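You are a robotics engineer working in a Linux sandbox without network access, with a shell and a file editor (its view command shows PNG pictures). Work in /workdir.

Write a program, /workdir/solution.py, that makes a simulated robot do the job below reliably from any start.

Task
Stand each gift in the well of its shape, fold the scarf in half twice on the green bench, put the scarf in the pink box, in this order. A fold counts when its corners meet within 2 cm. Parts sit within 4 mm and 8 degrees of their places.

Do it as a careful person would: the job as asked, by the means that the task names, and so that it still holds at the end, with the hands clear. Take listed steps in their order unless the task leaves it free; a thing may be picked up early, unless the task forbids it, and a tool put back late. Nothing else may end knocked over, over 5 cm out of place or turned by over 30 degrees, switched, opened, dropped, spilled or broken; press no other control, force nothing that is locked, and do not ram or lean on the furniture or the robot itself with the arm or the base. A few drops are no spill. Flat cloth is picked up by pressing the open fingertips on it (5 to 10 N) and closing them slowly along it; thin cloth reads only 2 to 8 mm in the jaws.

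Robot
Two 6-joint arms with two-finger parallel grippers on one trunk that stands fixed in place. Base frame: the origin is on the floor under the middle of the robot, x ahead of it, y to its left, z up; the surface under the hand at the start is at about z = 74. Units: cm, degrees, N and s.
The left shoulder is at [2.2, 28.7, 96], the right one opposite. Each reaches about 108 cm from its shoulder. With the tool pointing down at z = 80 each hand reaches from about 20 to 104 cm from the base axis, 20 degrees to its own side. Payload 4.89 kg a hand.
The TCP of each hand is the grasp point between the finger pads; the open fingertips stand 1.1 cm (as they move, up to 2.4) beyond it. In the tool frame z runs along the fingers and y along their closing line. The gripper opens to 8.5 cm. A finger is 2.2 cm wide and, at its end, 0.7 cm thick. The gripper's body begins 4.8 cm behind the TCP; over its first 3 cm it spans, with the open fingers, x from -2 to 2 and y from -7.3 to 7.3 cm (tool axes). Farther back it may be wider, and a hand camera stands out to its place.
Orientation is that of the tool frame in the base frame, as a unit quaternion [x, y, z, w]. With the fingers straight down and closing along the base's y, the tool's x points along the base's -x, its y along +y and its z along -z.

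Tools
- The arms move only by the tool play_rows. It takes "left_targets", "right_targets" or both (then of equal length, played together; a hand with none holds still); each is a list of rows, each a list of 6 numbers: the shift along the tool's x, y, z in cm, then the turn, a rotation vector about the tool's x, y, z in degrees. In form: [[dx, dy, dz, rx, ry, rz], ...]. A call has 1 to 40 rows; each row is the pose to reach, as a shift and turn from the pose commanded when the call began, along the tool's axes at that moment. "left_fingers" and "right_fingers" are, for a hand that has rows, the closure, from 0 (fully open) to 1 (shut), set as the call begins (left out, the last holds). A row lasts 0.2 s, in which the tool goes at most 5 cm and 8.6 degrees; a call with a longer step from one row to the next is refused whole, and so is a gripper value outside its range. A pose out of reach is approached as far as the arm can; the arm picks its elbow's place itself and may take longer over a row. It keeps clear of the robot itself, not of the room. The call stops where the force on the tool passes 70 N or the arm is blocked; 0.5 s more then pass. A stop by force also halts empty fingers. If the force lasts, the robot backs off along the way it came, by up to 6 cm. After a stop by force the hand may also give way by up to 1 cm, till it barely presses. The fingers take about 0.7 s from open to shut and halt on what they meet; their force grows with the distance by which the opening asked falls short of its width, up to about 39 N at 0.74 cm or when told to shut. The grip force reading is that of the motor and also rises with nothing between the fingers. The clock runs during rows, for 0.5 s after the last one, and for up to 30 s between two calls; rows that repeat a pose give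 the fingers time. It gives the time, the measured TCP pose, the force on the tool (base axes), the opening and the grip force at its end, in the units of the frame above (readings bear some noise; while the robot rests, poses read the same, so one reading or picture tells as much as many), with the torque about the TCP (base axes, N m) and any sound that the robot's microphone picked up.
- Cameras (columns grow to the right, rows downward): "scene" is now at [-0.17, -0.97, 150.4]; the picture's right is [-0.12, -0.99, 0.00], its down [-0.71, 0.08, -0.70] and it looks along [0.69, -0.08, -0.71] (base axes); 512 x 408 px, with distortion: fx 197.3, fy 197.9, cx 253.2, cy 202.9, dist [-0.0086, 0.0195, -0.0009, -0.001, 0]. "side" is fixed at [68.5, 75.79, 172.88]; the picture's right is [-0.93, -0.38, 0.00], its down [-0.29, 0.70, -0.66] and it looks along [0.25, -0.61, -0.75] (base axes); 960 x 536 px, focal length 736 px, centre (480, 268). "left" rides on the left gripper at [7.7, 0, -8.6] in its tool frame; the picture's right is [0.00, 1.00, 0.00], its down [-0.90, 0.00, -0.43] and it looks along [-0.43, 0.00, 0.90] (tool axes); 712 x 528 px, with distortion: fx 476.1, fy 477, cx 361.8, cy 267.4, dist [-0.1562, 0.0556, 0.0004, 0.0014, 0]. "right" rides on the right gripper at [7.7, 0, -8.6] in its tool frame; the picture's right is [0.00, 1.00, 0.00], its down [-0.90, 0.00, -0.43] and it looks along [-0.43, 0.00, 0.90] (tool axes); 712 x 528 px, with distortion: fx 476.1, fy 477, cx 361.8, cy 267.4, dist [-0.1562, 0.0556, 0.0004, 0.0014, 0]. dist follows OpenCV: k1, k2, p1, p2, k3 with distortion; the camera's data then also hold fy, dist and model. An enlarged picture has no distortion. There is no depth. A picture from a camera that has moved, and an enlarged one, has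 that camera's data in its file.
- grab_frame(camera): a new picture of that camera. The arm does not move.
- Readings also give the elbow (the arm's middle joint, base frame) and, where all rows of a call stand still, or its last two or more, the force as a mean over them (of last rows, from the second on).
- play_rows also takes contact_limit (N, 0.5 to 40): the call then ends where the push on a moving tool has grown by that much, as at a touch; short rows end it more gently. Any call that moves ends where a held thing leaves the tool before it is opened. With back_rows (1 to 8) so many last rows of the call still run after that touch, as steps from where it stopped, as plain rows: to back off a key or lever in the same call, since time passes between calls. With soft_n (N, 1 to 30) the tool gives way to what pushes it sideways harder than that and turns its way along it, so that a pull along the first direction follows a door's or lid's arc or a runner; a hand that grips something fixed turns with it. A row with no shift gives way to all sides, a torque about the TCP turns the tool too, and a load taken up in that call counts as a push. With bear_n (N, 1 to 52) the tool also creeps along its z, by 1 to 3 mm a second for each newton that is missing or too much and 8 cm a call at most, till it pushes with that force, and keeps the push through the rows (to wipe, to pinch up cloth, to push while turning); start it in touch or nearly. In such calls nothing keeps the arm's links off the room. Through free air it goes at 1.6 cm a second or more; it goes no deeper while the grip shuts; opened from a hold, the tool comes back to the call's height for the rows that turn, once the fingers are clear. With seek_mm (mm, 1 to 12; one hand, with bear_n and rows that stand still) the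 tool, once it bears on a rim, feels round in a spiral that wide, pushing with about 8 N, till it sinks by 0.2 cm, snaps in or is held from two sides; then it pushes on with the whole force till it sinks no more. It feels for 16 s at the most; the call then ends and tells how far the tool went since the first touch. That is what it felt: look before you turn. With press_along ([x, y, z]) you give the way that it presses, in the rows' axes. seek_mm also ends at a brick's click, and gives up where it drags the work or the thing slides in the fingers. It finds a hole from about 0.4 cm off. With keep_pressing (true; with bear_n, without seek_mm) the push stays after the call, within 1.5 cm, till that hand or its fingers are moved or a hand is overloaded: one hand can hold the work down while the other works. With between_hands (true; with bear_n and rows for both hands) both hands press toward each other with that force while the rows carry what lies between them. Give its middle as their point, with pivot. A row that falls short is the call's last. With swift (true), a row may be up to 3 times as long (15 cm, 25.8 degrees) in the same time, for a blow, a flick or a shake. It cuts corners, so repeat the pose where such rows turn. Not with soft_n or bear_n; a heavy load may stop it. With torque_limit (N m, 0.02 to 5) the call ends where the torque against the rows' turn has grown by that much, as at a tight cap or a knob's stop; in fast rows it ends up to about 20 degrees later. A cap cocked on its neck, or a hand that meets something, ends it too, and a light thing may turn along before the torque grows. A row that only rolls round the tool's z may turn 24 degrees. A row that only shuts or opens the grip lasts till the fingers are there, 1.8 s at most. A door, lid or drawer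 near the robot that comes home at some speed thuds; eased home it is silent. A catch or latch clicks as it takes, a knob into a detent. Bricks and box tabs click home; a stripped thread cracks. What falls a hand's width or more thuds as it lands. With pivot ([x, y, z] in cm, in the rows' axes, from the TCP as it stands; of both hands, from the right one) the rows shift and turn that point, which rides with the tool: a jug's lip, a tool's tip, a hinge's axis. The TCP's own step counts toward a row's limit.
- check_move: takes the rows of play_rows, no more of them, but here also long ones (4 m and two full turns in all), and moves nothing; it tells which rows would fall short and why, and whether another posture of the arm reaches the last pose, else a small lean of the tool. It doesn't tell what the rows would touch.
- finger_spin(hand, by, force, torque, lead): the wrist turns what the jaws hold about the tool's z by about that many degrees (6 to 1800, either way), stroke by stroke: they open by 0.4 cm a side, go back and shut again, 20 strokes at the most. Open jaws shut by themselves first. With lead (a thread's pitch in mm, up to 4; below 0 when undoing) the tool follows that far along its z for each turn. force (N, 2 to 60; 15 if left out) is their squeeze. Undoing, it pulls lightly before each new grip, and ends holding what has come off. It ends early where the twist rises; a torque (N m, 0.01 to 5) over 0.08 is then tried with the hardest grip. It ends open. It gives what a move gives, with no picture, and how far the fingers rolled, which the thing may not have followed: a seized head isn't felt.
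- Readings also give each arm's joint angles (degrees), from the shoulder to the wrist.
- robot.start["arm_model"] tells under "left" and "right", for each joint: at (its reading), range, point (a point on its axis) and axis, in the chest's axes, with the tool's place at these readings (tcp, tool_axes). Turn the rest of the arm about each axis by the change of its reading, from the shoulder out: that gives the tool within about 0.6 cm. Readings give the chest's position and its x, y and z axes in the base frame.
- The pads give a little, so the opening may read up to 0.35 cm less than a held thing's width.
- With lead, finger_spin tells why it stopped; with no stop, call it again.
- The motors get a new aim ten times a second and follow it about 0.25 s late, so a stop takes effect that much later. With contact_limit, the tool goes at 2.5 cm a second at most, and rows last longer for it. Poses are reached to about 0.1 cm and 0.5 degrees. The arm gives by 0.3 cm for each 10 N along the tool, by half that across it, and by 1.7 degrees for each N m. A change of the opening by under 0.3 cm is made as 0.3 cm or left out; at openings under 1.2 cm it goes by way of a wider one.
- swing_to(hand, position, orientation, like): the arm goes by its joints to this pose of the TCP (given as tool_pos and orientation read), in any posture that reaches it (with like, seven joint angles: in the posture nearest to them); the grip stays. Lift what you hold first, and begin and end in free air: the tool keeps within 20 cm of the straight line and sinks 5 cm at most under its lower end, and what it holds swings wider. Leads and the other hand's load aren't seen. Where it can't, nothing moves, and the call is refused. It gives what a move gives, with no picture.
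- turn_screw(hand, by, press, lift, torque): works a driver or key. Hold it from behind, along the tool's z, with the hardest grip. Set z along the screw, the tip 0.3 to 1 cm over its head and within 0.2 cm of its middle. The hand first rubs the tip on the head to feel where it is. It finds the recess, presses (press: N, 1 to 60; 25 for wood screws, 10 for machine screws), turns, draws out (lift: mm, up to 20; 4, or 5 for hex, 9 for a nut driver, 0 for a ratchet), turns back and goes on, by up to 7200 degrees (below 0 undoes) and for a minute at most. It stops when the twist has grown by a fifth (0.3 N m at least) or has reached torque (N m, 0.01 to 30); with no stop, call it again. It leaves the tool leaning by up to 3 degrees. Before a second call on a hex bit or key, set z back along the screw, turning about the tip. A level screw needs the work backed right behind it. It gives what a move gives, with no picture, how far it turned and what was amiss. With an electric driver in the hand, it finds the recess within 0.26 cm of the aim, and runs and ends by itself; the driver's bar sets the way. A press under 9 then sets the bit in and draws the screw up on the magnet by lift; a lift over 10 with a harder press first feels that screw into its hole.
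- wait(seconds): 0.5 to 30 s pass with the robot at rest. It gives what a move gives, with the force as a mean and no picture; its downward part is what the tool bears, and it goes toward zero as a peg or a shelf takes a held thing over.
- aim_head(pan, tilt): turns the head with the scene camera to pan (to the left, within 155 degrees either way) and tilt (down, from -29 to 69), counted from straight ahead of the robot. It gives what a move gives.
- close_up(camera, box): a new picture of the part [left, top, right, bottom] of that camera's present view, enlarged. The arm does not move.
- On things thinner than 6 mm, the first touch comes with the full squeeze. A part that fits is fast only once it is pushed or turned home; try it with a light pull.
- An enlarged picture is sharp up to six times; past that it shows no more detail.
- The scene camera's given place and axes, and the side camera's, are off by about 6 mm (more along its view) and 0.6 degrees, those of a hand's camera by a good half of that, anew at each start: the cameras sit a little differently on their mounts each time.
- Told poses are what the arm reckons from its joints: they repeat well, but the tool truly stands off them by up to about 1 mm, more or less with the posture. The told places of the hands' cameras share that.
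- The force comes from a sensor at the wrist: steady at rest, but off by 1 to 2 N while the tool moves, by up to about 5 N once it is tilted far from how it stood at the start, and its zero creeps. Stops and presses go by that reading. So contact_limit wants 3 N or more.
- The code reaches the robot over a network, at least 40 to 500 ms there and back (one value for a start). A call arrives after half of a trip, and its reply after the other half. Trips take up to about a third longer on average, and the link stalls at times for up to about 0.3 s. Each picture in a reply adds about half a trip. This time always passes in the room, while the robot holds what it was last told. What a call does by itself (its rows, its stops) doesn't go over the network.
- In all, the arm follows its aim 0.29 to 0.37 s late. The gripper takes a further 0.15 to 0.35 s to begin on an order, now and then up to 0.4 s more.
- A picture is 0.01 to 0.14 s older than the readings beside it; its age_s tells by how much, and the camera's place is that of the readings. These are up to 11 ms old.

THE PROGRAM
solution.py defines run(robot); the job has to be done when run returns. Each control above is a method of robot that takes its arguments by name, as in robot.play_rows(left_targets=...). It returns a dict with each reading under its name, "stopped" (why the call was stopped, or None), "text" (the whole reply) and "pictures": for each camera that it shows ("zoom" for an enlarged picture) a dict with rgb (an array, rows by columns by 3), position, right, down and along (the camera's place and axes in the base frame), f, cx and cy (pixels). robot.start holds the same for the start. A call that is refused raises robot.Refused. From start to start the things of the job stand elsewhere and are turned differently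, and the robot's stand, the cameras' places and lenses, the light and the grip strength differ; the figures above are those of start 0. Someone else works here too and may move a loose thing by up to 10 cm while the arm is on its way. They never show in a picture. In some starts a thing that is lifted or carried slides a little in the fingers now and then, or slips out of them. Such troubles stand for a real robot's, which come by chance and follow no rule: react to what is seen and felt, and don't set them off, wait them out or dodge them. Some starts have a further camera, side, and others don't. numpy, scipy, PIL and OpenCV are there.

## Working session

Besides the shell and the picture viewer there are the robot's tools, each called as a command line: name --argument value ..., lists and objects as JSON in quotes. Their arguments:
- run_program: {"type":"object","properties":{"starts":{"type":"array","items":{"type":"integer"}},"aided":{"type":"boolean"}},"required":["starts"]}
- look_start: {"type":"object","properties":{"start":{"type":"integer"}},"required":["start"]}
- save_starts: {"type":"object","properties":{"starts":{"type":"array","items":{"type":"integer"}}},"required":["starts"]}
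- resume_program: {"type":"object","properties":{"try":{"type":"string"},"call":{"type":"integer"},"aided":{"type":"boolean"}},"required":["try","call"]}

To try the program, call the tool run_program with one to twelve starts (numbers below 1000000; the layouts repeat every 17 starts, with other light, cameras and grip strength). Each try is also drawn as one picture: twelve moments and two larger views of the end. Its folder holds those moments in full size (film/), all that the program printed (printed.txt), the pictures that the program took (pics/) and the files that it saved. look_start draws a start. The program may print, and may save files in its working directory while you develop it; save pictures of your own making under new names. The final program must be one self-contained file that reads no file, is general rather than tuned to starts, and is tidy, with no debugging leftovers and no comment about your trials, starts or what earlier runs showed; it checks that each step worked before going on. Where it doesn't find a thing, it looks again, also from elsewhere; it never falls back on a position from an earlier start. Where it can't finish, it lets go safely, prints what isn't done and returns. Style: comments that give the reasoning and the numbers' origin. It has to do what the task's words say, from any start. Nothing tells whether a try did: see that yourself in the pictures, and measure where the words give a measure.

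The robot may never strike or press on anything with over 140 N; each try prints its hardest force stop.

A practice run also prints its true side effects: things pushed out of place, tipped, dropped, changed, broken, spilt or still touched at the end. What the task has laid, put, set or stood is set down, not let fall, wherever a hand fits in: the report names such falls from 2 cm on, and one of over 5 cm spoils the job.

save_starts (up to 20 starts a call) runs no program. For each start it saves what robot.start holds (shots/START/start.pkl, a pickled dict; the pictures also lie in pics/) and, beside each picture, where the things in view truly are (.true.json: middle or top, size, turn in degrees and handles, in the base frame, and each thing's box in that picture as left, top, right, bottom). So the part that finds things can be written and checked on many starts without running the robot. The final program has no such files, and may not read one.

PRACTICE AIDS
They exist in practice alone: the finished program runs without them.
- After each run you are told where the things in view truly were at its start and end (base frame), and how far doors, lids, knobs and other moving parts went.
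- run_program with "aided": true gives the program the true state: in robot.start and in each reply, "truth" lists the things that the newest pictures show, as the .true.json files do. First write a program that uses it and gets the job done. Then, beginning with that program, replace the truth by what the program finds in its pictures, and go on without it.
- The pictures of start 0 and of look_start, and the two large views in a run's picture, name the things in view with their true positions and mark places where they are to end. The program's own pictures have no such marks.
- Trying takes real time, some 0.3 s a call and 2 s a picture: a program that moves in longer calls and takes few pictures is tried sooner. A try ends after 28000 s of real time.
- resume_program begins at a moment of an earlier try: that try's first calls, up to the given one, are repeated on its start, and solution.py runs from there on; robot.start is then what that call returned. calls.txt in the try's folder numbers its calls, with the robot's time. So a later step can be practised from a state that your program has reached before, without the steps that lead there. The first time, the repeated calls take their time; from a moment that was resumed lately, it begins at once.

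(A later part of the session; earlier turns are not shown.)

run_program --starts '[6011,7006,7007,7008,7009,7010,7011,7012,7013,7014,7015]'

```text
start 6011: the program ran to its end; ended at 641 s after 428 calls; force stops 0; side effects: none; picture: runs/093_start6011/film.png
truly, at the start (base frame, cm): ring box middle [61.2, -0.5, 75.5], turned 143.0 degrees; scent bottle middle [61.1, -33.9, 76.2], turned -116.0 degrees; pill box middle [64.8, -16.1, 75.2], turned -84.0 degrees; lipstick case middle [84.1, -49.4, 77.2], turned -84.0 degrees; scarf ring middle [65.1, -22.4, 75.2], turned -97.0 degrees; brooch box middle [73.0, -52.2, 75.4], turned -157.0 degrees; locket box middle [67.2, -31.1, 75.3], turned -58.0 degrees; scarf middle [85.4, 20.4, 74.1], its own corners [[65.2, 35.3, 74.0], [69.9, 0.5, 74.0], [105.6, 5.2, 74.0], [100.9, 40.3, 74.0]], 100% lying open; green bench top [92.7, -17.5, 74.0], turned -90.0 degrees; pink box top [84.0, -17.5, 74.4], turned -90.0 degrees; pink box middle [84.0, -23.5, 75.5], turned -90.0 degrees
truly, at the end (base frame, cm): ring box middle [92.7, -32.9, 76.7], turned -179.0 degrees; scent bottle middle [89.8, -38.3, 77.3], turned 90.0 degrees; pill box middle [86.8, -32.9, 76.4], turned -84.0 degrees; lipstick case middle [83.9, -38.3, 78.4], turned -90.0 degrees; scarf ring middle [81.1, -32.8, 76.4], turned 8.0 degrees; brooch box middle [78.2, -38.3, 76.5], turned 90.0 degrees; locket box middle [75.3, -32.9, 76.5], turned -90.0 degrees; scarf middle [83.5, -17.6, 74.8], its own corners [[92.2, -26.0, 74.5], [91.0, -26.1, 74.5], [90.9, -26.8, 74.5], [91.9, -26.7, 74.4]], 25% lying open; green bench top [92.7, -17.5, 74.0], turned -90.0 degrees; pink box top [84.0, -17.5, 74.4], turned -90.0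 degrees; ink pad lid middle [35.0, -71.3, 79.4], turned to -0.0 degrees (shut 0.0, open 175.0); ink pad middle [35.0, -71.4, 78.6], turned 180.0 degrees; folded teal t-shirt middle [78.6, 62.9, 79.2], turned -91.0 degrees; folded teal t-shirt middle [79.4, 62.3, 77.1], turned -89.0 degrees; folded teal t-shirt middle [79.2, 62.7, 75.0], turned -89.0 degrees
truly, parts that move: ink pad lid turns from 0 (shut) to 175 (open) degrees: -0 at the start, -0 to -0 on the way, -0 at the end
Trying again, as a move was stopped: stopped in row 8 (right hand): the held thing left the tool; the commanded pose is now the measured one.

start 7006: the program ran to its end; ended at 610 s after 332 calls; force stops 0; side effects: none; picture: runs/093_start7006/film.png
truly, at the start (base frame, cm): ring box middle [65.0, -48.8, 75.5], turned -170.0 degrees; scent bottle middle [80.0, -67.4, 76.2], turned -59.0 degrees; pill box middle [66.0, -25.0, 75.2], turned -168.0 degrees; lipstick case middle [61.2, -33.4, 77.2], turned 146.0 degrees; scarf ring middle [66.1, -18.8, 75.2], turned -141.0 degrees; brooch box middle [64.8, -70.1, 75.4], turned -99.0 degrees; locket box middle [67.5, -59.5, 75.3], turned 179.0 degrees; scarf middle [82.0, 6.3, 74.1], its own corners [[61.7, 21.1, 74.0], [66.6, -13.7, 74.0], [102.3, -8.7, 74.0], [97.3, 26.4, 74.0]], 100% lying open; green bench top [92.7, -32.5, 74.0], turned -90.0 degrees; pink box top [84.0, -32.5, 74.4], turned -90.0 degrees
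truly, at the end (base frame, cm): ring box middle [92.6, -47.9, 76.7], turned -180.0 degrees; scent bottle middle [89.7, -53.3, 77.3], turned -90.0 degrees; pill box middle [86.8, -47.9, 76.4], turned -167.0 degrees; lipstick case middle [84.0, -53.2, 78.4], turned -180.0 degrees; scarf ring middle [81.0, -47.9, 76.4], turned -141.0 degrees; brooch box middle [78.1, -53.3, 76.5], turned 151.0 degrees; locket box middle [75.2, -47.9, 76.5], turned 92.0 degrees; scarf middle [83.6, -32.9, 74.8], its own corners [[91.9, -41.5, 74.5], [91.7, -41.0, 74.6], [91.6, -41.6, 75.1], [91.9, -41.8, 74.4]], 25% lying open; green bench top [92.7, -32.5, 74.0], turned -90.0 degrees; pink box top [83.9, -32.5, 74.4], turned -90.0 degrees; folded teal t-shirt middle [78.6, 48.0, 79.2], turned -91.0 degrees; folded teal t-shirt middle [79.3, 47.4, 77.1], turned -89.0 degrees; folded teal t-shirt middle [79.2, 47.7, 75.0], turned -89.0 degrees
truly, parts that move: ink pad lid turns from 0 (shut) to 175 (open) degrees: -0 at the start, -0 to -0 on the way, -0 at the end

start 7007: the program ran to its end; ended at 480 s after 327 calls; force stops 0; side effects: none; picture: runs/093_start7007/film.png
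truly, at the start (base frame, cm): ring box middle [68.6, -27.8, 75.5], turned -161.0 degrees; scent bottle middle [68.8, -18.6, 76.2], turned 99.0 degrees; pill box middle [66.8, -12.3, 75.2], turned 74.0 degrees; lipstick case middle [89.1, -63.2, 77.2], turned -77.0 degrees; scarf ring middle [81.7, -55.8, 75.2], turned 116.0 degrees; brooch box middle [76.6, -67.1, 75.4], turned 72.0 degrees; locket box middle [67.1, -51.1, 75.3], turned -157.0 degrees; scarf middle [91.5, 10.9, 74.1], its own corners [[71.7, 26.4, 74.0], [75.4, -8.6, 74.0], [111.3, -4.8, 74.0], [107.5, 30.4, 74.0]], 100% lying open; green bench top [97.8, -27.5, 74.0], turned -90.0 degrees; pink box top [89.0, -27.5, 74.4], turned -90.0 degrees; ink pad lid middle [40.0, -81.3, 79.4], turned to -0.0 degrees (shut 0.0, open 175.0); ink pad middle [40.0, -81.4, 78.6], turned -180.0 degrees; lot card middle [22.0, -82.0, 78.0], turned -176.0 degrees; lot card middle [22.0, -93.0, 78.0], turned 177.0 degrees; rubber stamp middle [42.0, -100.0, 81.9], turned -170.0 degrees; top cabinet drawer middle [21.6, -92.7, 65.3], slid to 0.0 (shut 0.0, open 40.0)
truly, at the end (base frame, cm): ring box middle [97.7, -42.7, 76.7], turned -180.0 degrees; scent bottle middle [94.8, -48.3, 77.3], turned 90.0 degrees; pill box middle [91.9, -42.9, 76.4], turned 74.0 degrees; lipstick case middle [89.0, -48.2, 78.4], turned -89.0 degrees; scarf ring middle [86.1, -42.8, 76.4], turned 114.0 degrees; brooch box middle [83.2, -48.1, 76.5], turned -30.0 degrees; locket box middle [80.3, -42.8, 76.5], turned 89.0 degrees; scarf middle [88.6, -27.6, 74.8], its own corners [[97.2, -36.1, 74.5], [96.1, -35.8, 74.5], [96.2, -36.4, 74.6], [97.1, -36.7, 74.4]], 25% lying open; green bench top [97.8, -27.5, 74.0], turned -90.0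 degrees; pink box top [89.0, -27.5, 74.4], turned -90.0 degrees; ink pad lid middle [40.0, -81.3, 79.4], turned to -0.0 degrees (shut 0.0, open 175.0); ink pad middle [40.0, -81.4, 78.6], turned -180.0 degrees; folded teal t-shirt middle [83.6, 53.0, 79.2], turned -91.0 degrees; folded teal t-shirt middle [84.3, 52.4, 77.1], turned -89.0 degrees; folded teal t-shirt middle [84.2, 52.7, 75.0], turned -89.0 degrees
truly, parts that move: ink pad lid turns from 0 (shut) to 175 (open) degrees: -0 at the start, -0 to -0 on the way, -0 at the end; top cabinet drawer slides from 0 (shut) to 400 (open) mm: 0 at the start, 0 to 0 on the way, 0 at the end

start 7008: the program ran to its end; ended at 593 s after 318 calls; force stops 0; side effects: none; picture: runs/093_start7008/film.png
truly, at the start (base frame, cm): ring box middle [65.6, -23.2, 75.5], turned 67.0 degrees; scent bottle middle [67.1, -36.7, 76.2], turned 130.0 degrees; pill box middle [64.3, -13.8, 75.2], turned -26.0 degrees; lipstick case middle [60.9, -54.1, 77.2], turned 68.0 degrees; scarf ring middle [67.7, -56.6, 75.2], turned -68.0 degrees; brooch box middle [62.6, -47.5, 75.4], turned 69.0 degrees; locket box middle [66.1, -30.1, 75.3], turned -21.0 degrees; scarf middle [84.4, 13.3, 74.1], its own corners [[65.1, 29.3, 74.0], [67.8, -5.7, 74.0], [103.7, -3.0, 74.0], [101.0, 32.3, 74.0]], 100% lying open; green bench top [92.7, -22.5, 74.0], turned -90.0 degrees; pink box top [84.0, -22.5, 74.4], turned -90.0 degrees; pink box middle [84.0, -28.5, 75.5], turned -90.0 degrees; ink pad lid middle [35.0, -76.3, 79.4], turned to -0.0 degrees (shut 0.0, open 175.0); ink pad middle [35.0, -76.4, 78.6], turned 180.0 degrees
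truly, at the end (base frame, cm): ring box middle [92.8, -37.9, 76.7], turned 90.0 degrees; scent bottle middle [89.7, -43.2, 77.3], turned -90.0 degrees; pill box middle [86.9, -37.9, 76.4], turned -26.0 degrees; lipstick case middle [84.0, -43.3, 78.4], turned 89.0 degrees; scarf ring middle [81.0, -37.9, 76.4], turned -67.0 degrees; brooch box middle [78.1, -43.3, 76.5], turned -150.0 degrees; locket box middle [75.3, -37.9, 76.5], turned 89.0 degrees; scarf middle [83.5, -23.2, 74.8], its own corners [[91.4, -31.9, 74.6], [91.5, -31.3, 74.7], [91.6, -32.1, 74.6], [90.9, -31.8, 74.4]], 25% lying open; green bench top [92.7, -22.5, 74.0], turned -90.0 degrees; pink box top [84.0, -22.5, 74.4], turned -90.0 degrees; ink pad lid middle [35.0, -76.3, 79.4], turned to -0.0 degrees (shut 0.0, open 175.0); ink pad middle [35.0, -76.4, 78.6], turned 180.0 degrees; folded teal t-shirt middle [78.6, 57.9, 79.2], turned -91.0 degrees; folded teal t-shirt middle [79.4, 57.3, 77.1], turned -89.0 degrees; folded teal t-shirt middle [79.2, 57.7, 75.0], turned -89.0 degrees
truly, parts that move: ink pad lid turns from 0 (shut) to 175 (open) degrees: -0 at the start, -0 to -0 on the way, -0 at the end

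start 7009: the program ran to its end; ended at 543 s after 322 calls; force stops 0; side effects: none; picture: runs/093_start7009/film.png
truly, at the start (base frame, cm): ring box middle [66.8, -6.8, 75.5], turned -90.0 degrees; scent bottle middle [64.0, 1.1, 76.2], turned 151.0 degrees; pill box middle [63.1, -13.2, 75.2], turned -101.0 degrees; lipstick case middle [73.5, -41.6, 77.2], turned -36.0 degrees; scarf ring middle [59.8, -5.3, 75.2], turned 21.0 degrees; brooch box middle [63.8, -32.4, 75.4], turned 65.0 degrees; locket box middle [66.8, -24.5, 75.3], turned -112.0 degrees; scarf middle [77.8, 24.3, 74.1], its own corners [[57.8, 39.4, 74.0], [62.1, 4.5, 74.0], [97.8, 8.9, 74.0], [93.5, 44.1, 74.0]], 100% lying open; green bench top [92.7, -12.5, 74.0], turned -90.0 degrees; pink box top [84.0, -12.5, 74.4], turned -90.0 degrees; pink box middle [84.0, -18.5, 75.5], turned -90.0 degrees
truly, at the end (base frame, cm): ring box middle [92.7, -27.9, 76.7], turned -90.0 degrees; scent bottle middle [89.8, -33.2, 77.3], turned -90.0 degrees; pill box middle [86.9, -27.9, 76.4], turned -101.0 degrees; lipstick case middle [84.0, -33.2, 78.4], turned 0.0 degrees; scarf ring middle [81.1, -27.8, 76.4], turned 22.0 degrees; brooch box middle [78.2, -33.2, 76.5], turned 150.0 degrees; locket box middle [75.3, -27.9, 76.5], turned -91.0 degrees; scarf middle [83.8, -12.9, 74.8], its own corners [[91.6, -21.8, 74.5], [91.7, -21.5, 74.5], [91.6, -21.9, 74.9], [91.9, -21.6, 74.4]], 25% lying open; green bench top [92.7, -12.5, 74.0], turned -90.0 degrees; pink box top [84.0, -12.5, 74.4], turned -90.0 degrees; ink pad lid middle [35.0, -66.3, 79.4], turned to -0.0 degrees (shut 0.0, open 175.0); ink pad middle [35.0, -66.4, 78.6], turned 180.0 degrees; folded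 teal t-shirt middle [78.6, 67.9, 79.2], turned -91.0 degrees; lot card middle [17.0, -67.0, 78.0], turned -176.0 degrees; folded teal t-shirt middle [79.4, 67.3, 77.1], turned -89.0 degrees; rubber stamp middle [37.0, -85.0, 81.9], turned -170.0 degrees
truly, parts that move: ink pad lid turns from 0 (shut) to 175 (open) degrees: -0 at the start, -0 to -0 on the way, -0 at the end

start 7010: the program ran to its end; ended at 693 s after 406 calls; force stops 0; side effects: none; picture: runs/093_start7010/film.png
truly, at the start (base frame, cm): ring box middle [65.3, -10.7, 75.5], turned 174.0 degrees; scent bottle middle [70.2, -31.9, 76.2], turned -101.0 degrees; pill box middle [67.3, 0.8, 75.2], turned -22.0 degrees; lipstick case middle [85.9, -52.0, 77.2], turned -56.0 degrees; scarf ring middle [71.1, -17.8, 75.2], turned -174.0 degrees; brooch box middle [69.2, -24.6, 75.4], turned -159.0 degrees; locket box middle [71.6, -12.8, 75.3], turned 158.0 degrees; scarf middle [90.9, 19.1, 74.1], its own corners [[72.3, 35.9, 74.0], [73.5, 0.8, 74.0], [109.5, 2.0, 74.0], [108.3, 37.4, 74.0]], 100% lying open; green bench top [97.7, -17.5, 74.0], turned -90.0 degrees; pink box top [89.0, -17.5, 74.4], turned -90.0 degrees; pink box middle [89.0, -23.5, 75.5], turned -90.0 degrees
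truly, at the end (base frame, cm): ring box middle [97.7, -32.8, 76.7], turned -180.0 degrees; scent bottle middle [94.8, -38.4, 77.3], turned 90.0 degrees; pill box middle [91.8, -32.8, 76.4], turned -21.0 degrees; lipstick case middle [89.0, -38.2, 78.4], turned -90.0 degrees; scarf ring middle [86.1, -32.9, 76.4], turned 177.0 degrees; brooch box middle [83.1, -38.3, 76.5], turned 90.0 degrees; locket box middle [80.2, -32.8, 76.5], turned 90.0 degrees; scarf middle [88.9, -17.3, 74.9], its own corners [[97.1, -25.6, 74.5], [96.6, -25.9, 74.5], [96.3, -26.4, 74.5], [97.1, -26.3, 74.4]], 25% lying open; green bench top [97.7, -17.5, 74.0], turned -90.0 degrees; pink box top [89.0, -17.5, 74.4], turned -90.0 degrees; ink pad lid middle [40.0, -71.3, 79.4], turned to -0.0 degrees (shut 0.0, open 175.0); ink pad middle [40.0, -71.4, 78.6], turned 180.0 degrees; lot card middle [22.0, -72.0, 78.0], turned -176.0 degrees; folded teal t-shirt middle [83.6, 62.9, 79.2], turned -91.0 degrees
truly, parts that move: ink pad lid turns from 0 (shut) to 175 (open) degrees: -0 at the start, -0 to -0 on the way, -0 at the end
Trying again, as the jaws do not read the width of the pill box.
Trying again, as a move was stopped: stopped in row 8 (right hand): the held thing left the tool; the commanded pose is now the measured one.

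start 7011: the program ran to its end; ended at 500 s after 323 calls; force stops 0; side effects: none; picture: runs/093_start7011/film.png
truly, at the start (base frame, cm): ring box middle [60.8, -14.6, 75.5], turned -74.0 degrees; scent bottle middle [64.6, -46.4, 76.2], turned 46.0 degrees; pill box middle [64.0, -3.5, 75.2], turned 1.0 degrees; lipstick case middle [75.6, -52.6, 77.2], turned -64.0 degrees; scarf ring middle [66.5, -15.7, 75.2], turned 20.0 degrees; brooch box middle [81.5, -49.6, 75.4], turned -109.0 degrees; locket box middle [59.4, -30.5, 75.3], turned 130.0 degrees; scarf middle [85.1, 19.9, 74.1], its own corners [[66.5, 36.7, 74.0], [67.7, 1.6, 74.0], [103.7, 2.8, 74.0], [102.5, 38.2, 74.0]], 100% lying open; green bench top [92.7, -17.5, 74.0], turned -90.0 degrees; pink box top [84.0, -17.5, 74.4], turned -90.0 degrees; pink box middle [84.0, -23.5, 75.5], turned -90.0 degrees
truly, at the end (base frame, cm): ring box middle [92.6, -32.8, 76.7], turned -90.0 degrees; scent bottle middle [89.8, -38.2, 77.3], turned 90.0 degrees; pill box middle [86.8, -32.8, 76.4], turned 1.0 degrees; lipstick case middle [83.9, -38.2, 78.4], turned -91.0 degrees; scarf ring middle [81.1, -32.8, 76.4], turned 21.0 degrees; brooch box middle [78.2, -38.3, 76.5], turned -30.0 degrees; locket box middle [75.3, -32.8, 76.5], turned -91.0 degrees; scarf middle [84.4, -18.2, 74.9], its own corners [[92.3, -26.9, 74.4], [91.6, -26.8, 75.9], [91.6, -27.1, 76.3], [92.2, -27.2, 74.4]], 25% lying open; green bench top [92.7, -17.5, 74.0], turned -90.0 degrees; pink box top [84.0, -17.5, 74.4], turned -90.0 degrees; ink pad lid middle [35.0, -71.3, 79.4], turned to -0.0 degrees (shut 0.0, open 175.0); ink pad middle [35.0, -71.4, 78.6], turned 180.0 degrees; folded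 teal t-shirt middle [78.6, 62.9, 79.2], turned -91.0 degrees; folded teal t-shirt middle [79.4, 62.3, 77.1], turned -89.0 degrees; folded teal t-shirt middle [79.2, 62.7, 75.0], turned -89.0 degrees
truly, parts that move: ink pad lid turns from 0 (shut) to 175 (open) degrees: -0 at the start, -0 to -0 on the way, -0 at the end

start 7012: the program ran to its end; ended at 756 s after 406 calls; force stops 0; side effects: none; picture: runs/093_start7012/film.png
truly, at the start (base frame, cm): ring box middle [60.8, -26.5, 75.5], turned -117.0 degrees; scent bottle middle [66.5, -27.3, 76.2], turned -60.0 degrees; pill box middle [68.7, -19.9, 75.2], turned -176.0 degrees; lipstick case middle [66.9, -61.2, 77.2], turned 118.0 degrees; scarf ring middle [68.2, -46.7, 75.2], turned -15.0 degrees; brooch box middle [61.6, -49.8, 75.4], turned 92.0 degrees; locket box middle [63.2, -39.5, 75.3], turned -157.0 degrees; scarf middle [84.9, 6.7, 74.1], its own corners [[64.2, 20.9, 74.0], [70.1, -13.7, 74.0], [105.6, -7.8, 74.0], [99.7, 27.2, 74.0]], 100% lying open; green bench top [92.8, -32.5, 74.0], turned -90.0 degrees; pink box top [84.0, -32.5, 74.4], turned -90.0 degrees; pink box middle [84.0, -38.5, 75.5], turned -90.0 degrees
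truly, at the end (base frame, cm): ring box middle [92.7, -47.9, 76.7], turned -89.0 degrees; scent bottle middle [89.9, -53.3, 77.3], turned -90.0 degrees; pill box middle [86.9, -47.8, 76.4], turned -170.0 degrees; lipstick case middle [84.0, -53.3, 78.4], turned 90.0 degrees; scarf ring middle [81.1, -47.8, 76.4], turned -15.0 degrees; brooch box middle [78.3, -53.1, 76.5], turned 29.0 degrees; locket box middle [75.3, -47.8, 76.5], turned 91.0 degrees; scarf middle [83.8, -32.7, 74.8], its own corners [[92.3, -41.0, 74.5], [91.5, -41.3, 74.5], [91.4, -41.8, 74.5], [92.2, -41.7, 74.4]], 25% lying open; green bench top [92.8, -32.5, 74.0], turned -90.0 degrees; pink box top [84.0, -32.5, 74.4], turned -90.0 degrees; folded teal t-shirt middle [78.6, 48.0, 79.2], turned -91.0 degrees; folded teal t-shirt middle [79.3, 47.4, 77.1], turned -89.0 degrees; folded teal t-shirt middle [79.2, 47.7, 75.0], turned -89.0 degrees
truly, parts that move: ink pad lid turns from 0 (shut) to 175 (open) degrees: -0 at the start, -0 to -0 on the way, -0 at the end
Trying again, as the ring box does not sit in its well.
Trying again, as the jaws do not read the width of the pill box.

start 7013: the program ran to its end; ended at 536 s after 331 calls; force stops 0; side effects: none; picture: runs/093_start7013/film.png
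truly, at the start (base frame, cm): ring box middle [64.4, -18.1, 75.5], turned 174.0 degrees; scent bottle middle [62.9, -38.3, 76.2], turned -13.0 degrees; pill box middle [60.9, -6.5, 75.2], turned 173.0 degrees; lipstick case middle [61.5, -26.1, 77.2], turned 100.0 degrees; scarf ring middle [65.7, -13.0, 75.2], turned 19.0 degrees; brooch box middle [74.0, -57.5, 75.4], turned -96.0 degrees; locket box middle [67.9, -24.7, 75.3], turned -169.0 degrees; scarf middle [85.7, 11.8, 74.1], its own corners [[65.5, 26.7, 74.0], [70.2, -8.1, 74.0], [105.9, -3.4, 74.0], [101.2, 31.7, 74.0]], 100% lying open; green bench top [92.7, -22.5, 74.0], turned -90.0 degrees; pink box top [84.0, -22.5, 74.4], turned -90.0 degrees; pink box middle [84.0, -28.5, 75.5], turned -90.0 degrees
truly, at the end (base frame, cm): ring box middle [92.8, -37.9, 76.7], turned 90.0 degrees; scent bottle middle [89.9, -43.2, 77.3], turned 90.0 degrees; pill box middle [86.9, -37.8, 76.4], turned 173.0 degrees; lipstick case middle [84.0, -43.3, 78.4], turned 90.0 degrees; scarf ring middle [81.1, -37.8, 76.4], turned 21.0 degrees; brooch box middle [78.3, -43.3, 76.5], turned -30.0 degrees; locket box middle [75.3, -37.8, 76.5], turned -86.0 degrees; scarf middle [83.8, -22.8, 74.8], its own corners [[92.4, -31.4, 74.5], [91.5, -31.5, 74.5], [91.3, -32.0, 74.5], [92.0, -31.9, 74.4]], 25% lying open; green bench top [92.7, -22.5, 74.0], turned -90.0 degrees; pink box top [84.0, -22.5, 74.4], turned -90.0 degrees; ink pad lid middle [35.0, -76.3, 79.4], turned to -0.0 degrees (shut 0.0, open 175.0); ink pad middle [35.0, -76.4, 78.6], turned 180.0 degrees; folded teal t-shirt middle [78.6, 57.9, 79.2], turned -91.0 degrees; folded teal t-shirt middle [79.4, 57.3, 77.1], turned -89.0 degrees; folded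 teal t-shirt middle [79.2, 57.7, 75.0], turned -89.0 degrees
truly, parts that move: ink pad lid turns from 0 (shut) to 175 (open) degrees: -0 at the start, -0 to -0 on the way, -0 at the end

start 7014: the program ran to its end; ended at 581 s after 323 calls; force stops 0; side effects: none; picture: runs/093_start7014/film.png
truly, at the start (base frame, cm): ring box middle [61.2, -0.5, 75.5], turned 143.0 degrees; scent bottle middle [61.1, -33.9, 76.2], turned -116.0 degrees; pill box middle [64.8, -16.1, 75.2], turned -84.0 degrees; lipstick case middle [84.1, -49.3, 77.2], turned -84.0 degrees; scarf ring middle [65.1, -22.4, 75.2], turned -97.0 degrees; brooch box middle [73.0, -52.2, 75.4], turned -157.0 degrees; locket box middle [67.2, -31.1, 75.3], turned -58.0 degrees; scarf middle [85.4, 20.4, 74.1], its own corners [[65.2, 35.3, 74.0], [69.9, 0.5, 74.0], [105.6, 5.2, 74.0], [100.8, 40.4, 74.0]], 100% lying open; green bench top [92.8, -17.5, 74.0], turned -90.0 degrees; pink box top [84.0, -17.5, 74.4], turned -90.0 degrees; pink box middle [84.0, -23.5, 75.5], turned -90.0 degrees
truly, at the end (base frame, cm): ring box middle [92.8, -32.7, 76.7], turned -180.0 degrees; scent bottle middle [89.8, -38.3, 77.3], turned 90.0 degrees; pill box middle [86.9, -32.7, 76.4], turned -84.0 degrees; lipstick case middle [84.0, -38.1, 78.4], turned -90.0 degrees; scarf ring middle [81.0, -32.8, 76.4], turned -97.0 degrees; brooch box middle [78.2, -38.2, 76.5], turned 90.0 degrees; locket box middle [75.3, -32.8, 76.5], turned -86.0 degrees; scarf middle [83.7, -18.1, 74.8], its own corners [[92.2, -26.8, 74.9], [91.6, -26.2, 74.8], [91.5, -26.9, 74.8], [92.2, -27.2, 74.4]], 26% lying open; green bench top [92.8, -17.5, 74.0], turned -90.0 degrees; pink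 box top [84.0, -17.5, 74.4], turned -90.0 degrees; ink pad lid middle [35.0, -71.3, 79.4], turned to -0.0 degrees (shut 0.0, open 175.0); ink pad middle [35.0, -71.4, 78.6], turned -180.0 degrees; folded teal t-shirt middle [78.6, 63.0, 79.2], turned -91.0 degrees; folded teal t-shirt middle [79.3, 62.4, 77.1], turned -89.0 degrees; folded teal t-shirt middle [79.2, 62.7, 75.0], turned -89.0 degrees
truly, parts that move: ink pad lid turns from 0 (shut) to 175 (open) degrees: -0 at the start, -0 to -0 on the way, -0 at the end

start 7015: the program ran to its end; ended at 618 s after 368 calls; force stops 0; side effects: none; picture: runs/093_start7015/film.png
truly, at the start (base frame, cm): ring box middle [68.0, -0.1, 75.5], turned 142.0 degrees; scent bottle middle [61.1, -19.2, 76.2], turned -167.0 degrees; pill box middle [61.9, 0.3, 75.2], turned 5.0 degrees; lipstick case middle [65.5, -32.0, 77.2], turned 15.0 degrees; scarf ring middle [63.2, -12.3, 75.2], turned 40.0 degrees; brooch box middle [63.7, -26.5, 75.4], turned 39.0 degrees; locket box middle [69.9, -51.5, 75.3], turned -26.0 degrees; scarf middle [80.5, 26.1, 74.1], its own corners [[60.9, 41.9, 74.0], [64.2, 6.9, 74.0], [100.0, 10.1, 74.0], [96.8, 45.4, 74.0]], 100% lying open; green bench top [92.8, -12.5, 74.0], turned -90.0 degrees; pink box top [84.0, -12.5, 74.4], turned -90.0 degrees
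truly, at the end (base frame, cm): ring box middle [92.8, -27.8, 76.7], turned -180.0 degrees; scent bottle middle [89.8, -33.2, 77.3], turned 90.0 degrees; pill box middle [86.9, -27.8, 76.4], turned 5.0 degrees; lipstick case middle [84.0, -33.2, 78.4], turned 0.0 degrees; scarf ring middle [81.1, -27.9, 76.4], turned 40.0 degrees; brooch box middle [78.2, -33.2, 76.5], turned -30.0 degrees; locket box middle [75.4, -27.8, 76.5], turned -86.0 degrees; scarf middle [83.5, -12.8, 74.8], its own corners [[92.3, -20.7, 74.5], [91.3, -21.1, 74.5], [91.0, -21.8, 74.6], [91.5, -21.8, 74.4]], 25% lying open; green bench top [92.8, -12.5, 74.0], turned -90.0 degrees; pink box top [84.0, -12.6, 74.4], turned -90.0 degrees; ink pad lid middle [35.0, -66.3, 79.4], turned to -0.0 degrees (shut 0.0, open 175.0); ink pad middle [35.0, -66.4, 78.6], turned -180.0 degrees; folded teal t-shirt middle [78.6, 68.0, 79.2], turned -91.0 degrees; lot card middle [17.0, -67.0, 78.0], turned -176.0 degrees; folded teal t-shirt middle [79.3, 67.4, 77.1], turned -89.0 degrees; rubber stamp middle [37.0, -85.0, 81.9], turned -170.0 degrees
truly, parts that move: ink pad lid turns from 0 (shut) to 175 (open) degrees: -0 at the start, -0 to -0 on the way, -0 at the end
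Trying again, as the jaws do not read the width of the ring box.
```

```bash
cd /workdir && md5sum solution.py dev/final_v5.py && cat dev/ends.py && ls runs | tail -12 && echo '7011 [[92.3,-26.9,74.4],[91.6,-26.8,75.9],[91.6,-27.1,76.3],[92.2,-27.2,74.4]]
7015 [[92.3,-20.7,74.5],[91.3,-21.1,74.5],[91.0,-21.8,74.6],[91.5,-21.8,74.4]]
6011 [[92.2,-26.0,74.5],[91.0,-26.1,74.5],[90.9,-26.8,74.5],[91.9,-26.7,74.4]]' | python3 dev/ends.py; ls runs/093_start7011; cat runs/093_start7011/printed.txt | tail -40
```

```text
c80ca6de96220ca74f9a4f74d0ea22d0  solution.py
c80ca6de96220ca74f9a4f74d0ea22d0  dev/final_v5.py
import sys,re,itertools,numpy as np
for l in sys.stdin:
    l=l.strip()
    if not l: continue
    n,c=l.split(' ',1); c=np.array(eval(c))
    print(n,' '.join(f'{i}{j}:{np.linalg.norm(c[i]-c[j]):.2f}' for i,j in itertools.combinations(range(4),2)),'max %.2f'%max(np.linalg.norm(a-b) for a in c for b in c))
092_start6019
093_start6011
093_start7006
093_start7007
093_start7008
093_start7009
093_start7010
093_start7011
093_start7012
093_start7013
093_start7014
093_start7015
7011 01:1.66 02:2.03 03:0.32 12:0.50 13:1.66 23:1.99 max 2.03
7015 01:1.08 02:1.71 03:1.36 12:0.77 13:0.73 23:0.54 max 1.71
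6011 01:1.20 02:1.53 03:0.77 12:0.71 13:1.09 23:1.01 max 1.53
calls.txt
film
film.png
pics
printed.txt
solution.py
```

View /workdir/runs/093_start7011/film.png

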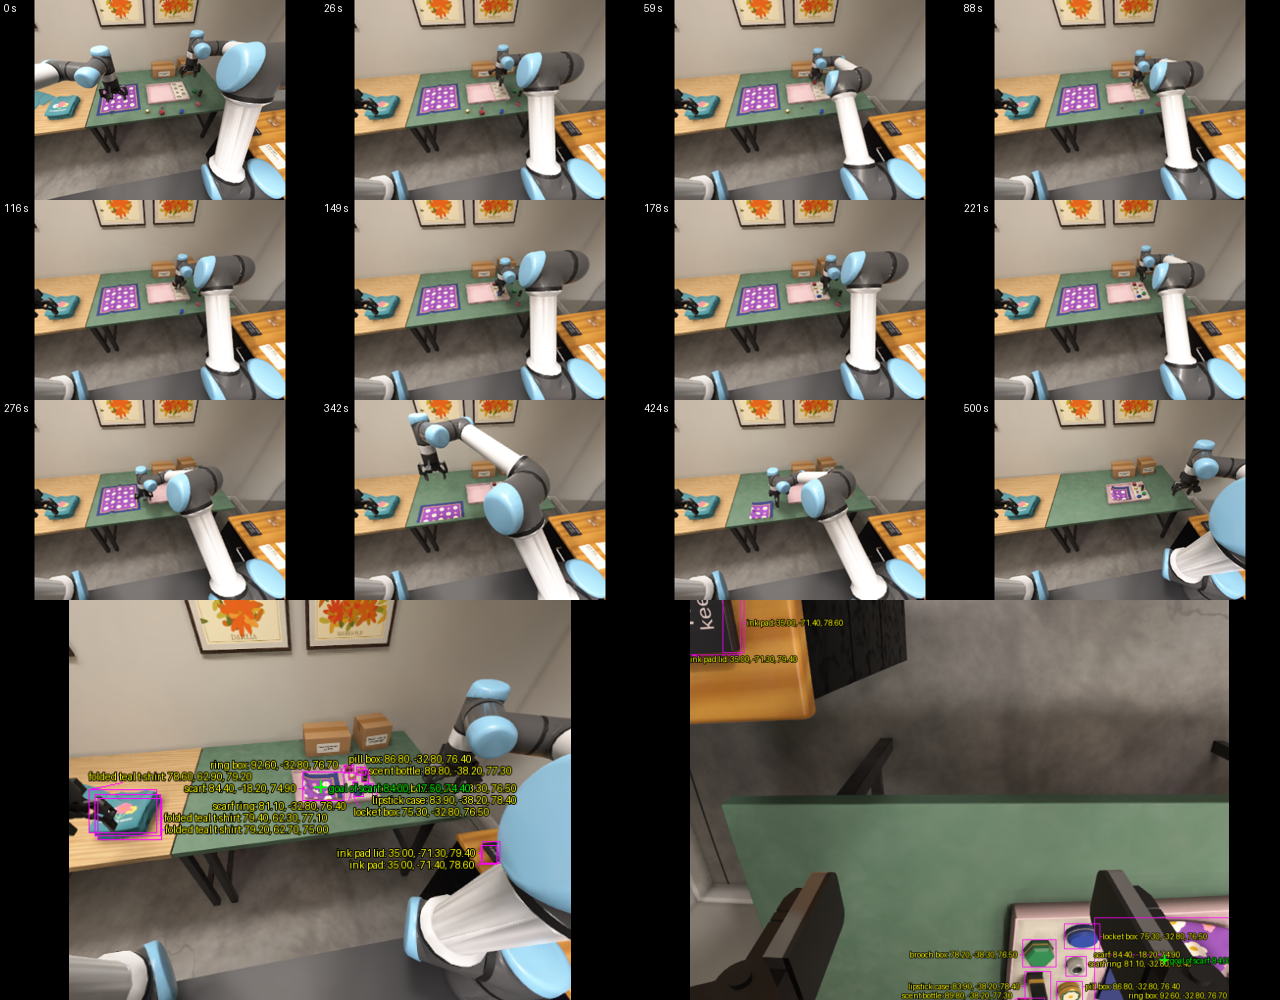

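```bash
cd /workdir && for d in runs/093_start*; do echo "== $d $(cmp -s $d/solution.py solution.py && echo same-file)"; cat $d/printed.txt; done; ls runs/093_start7011/pics | grep png | tail -8; ls runs/093_start7011/film; tail -12 runs/093_start7011/calls.txt | cut -c1-160; grep -n -E "open\(|imread|imwrite|pickle|truth|\.save\(" solution.py; wc -l solution.py
```

```text
== runs/093_start6011 same-file
Trying again, as a move was stopped: stopped in row 8 (right hand): the held thing left the tool; the commanded pose is now the measured one.
== runs/093_start7006 same-file
== runs/093_start7007 same-file
== runs/093_start7008 same-file
== runs/093_start7009 same-file
== runs/093_start7010 same-file
Trying again, as the jaws do not read the width of the pill box.
Trying again, as a move was stopped: stopped in row 8 (right hand): the held thing left the tool; the commanded pose is now the measured one.
== runs/093_start7011 same-file
== runs/093_start7012 same-file
Trying again, as the ring box does not sit in its well.
Trying again, as the jaws do not read the width of the pill box.
== runs/093_start7013 same-file
== runs/093_start7014 same-file
== runs/093_start7015 same-file
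Trying again, as the jaws do not read the width of the ring box.
311_right.png
319_right.png
332_right.png
336_right.png
339_right.png
342_right.png
345_right.png
362_right.png
00_0s.png
01_26s.png
02_59s.png
03_88s.png
04_116s.png
05_149s.png
06_178s.png
07_221s.png
08_276s.png
09_342s.png
10_424s.png
11_500s.png
312 473.9 s play_rows
313 477.7 s play_rows
314 481.9 s play_rows
315 487.4 s play_rows
316 489.0 s play_rows
317 491.2 s play_rows
318 492.7 s play_rows
319 492.8 s check_move
320 495.4 s play_rows
321 495.5 s grab_frame
322 497.1 s play_rows
323 500.3 s play_rows
1492 solution.py
```

```bash
cd /workdir && python3 -c "
from PIL import Image
a=Image.open('runs/093_start7011/pics/362_right.png').convert('RGB'); b=Image.open('runs/093_start7011/pics/345_right.png').convert('RGB')
o=Image.new('RGB',(a.width+b.width,a.height)); o.paste(b,(0,0)); o.paste(a,(b.width,0)); o.save('dev/v7011.png')"
```

```text
(no output)
```

View /workdir/dev/v7011.png

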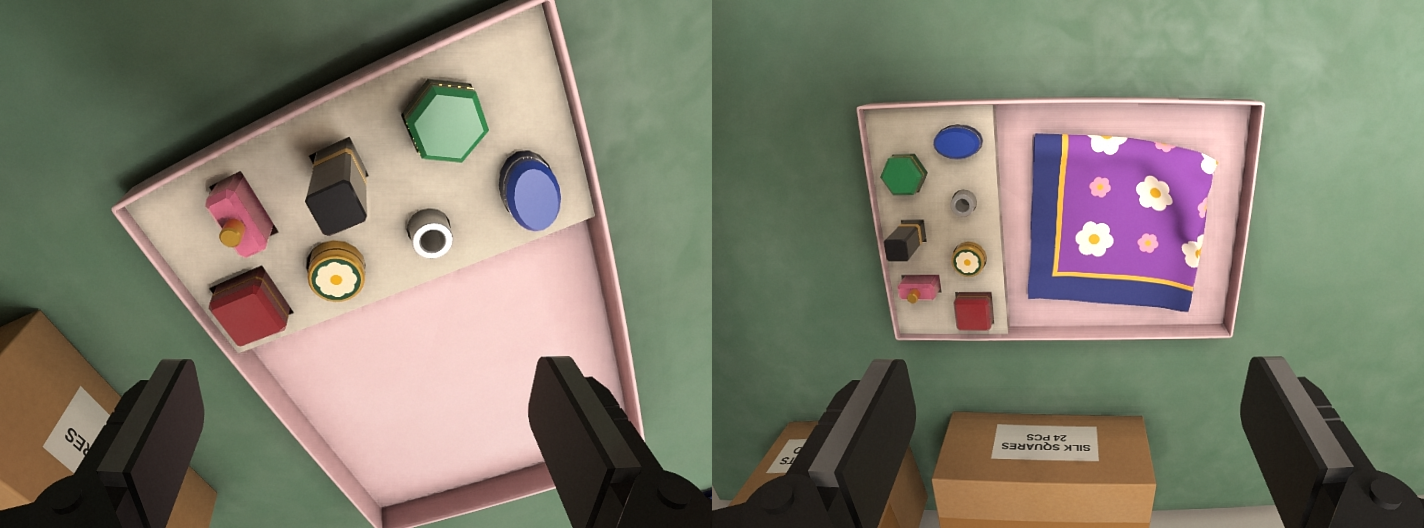

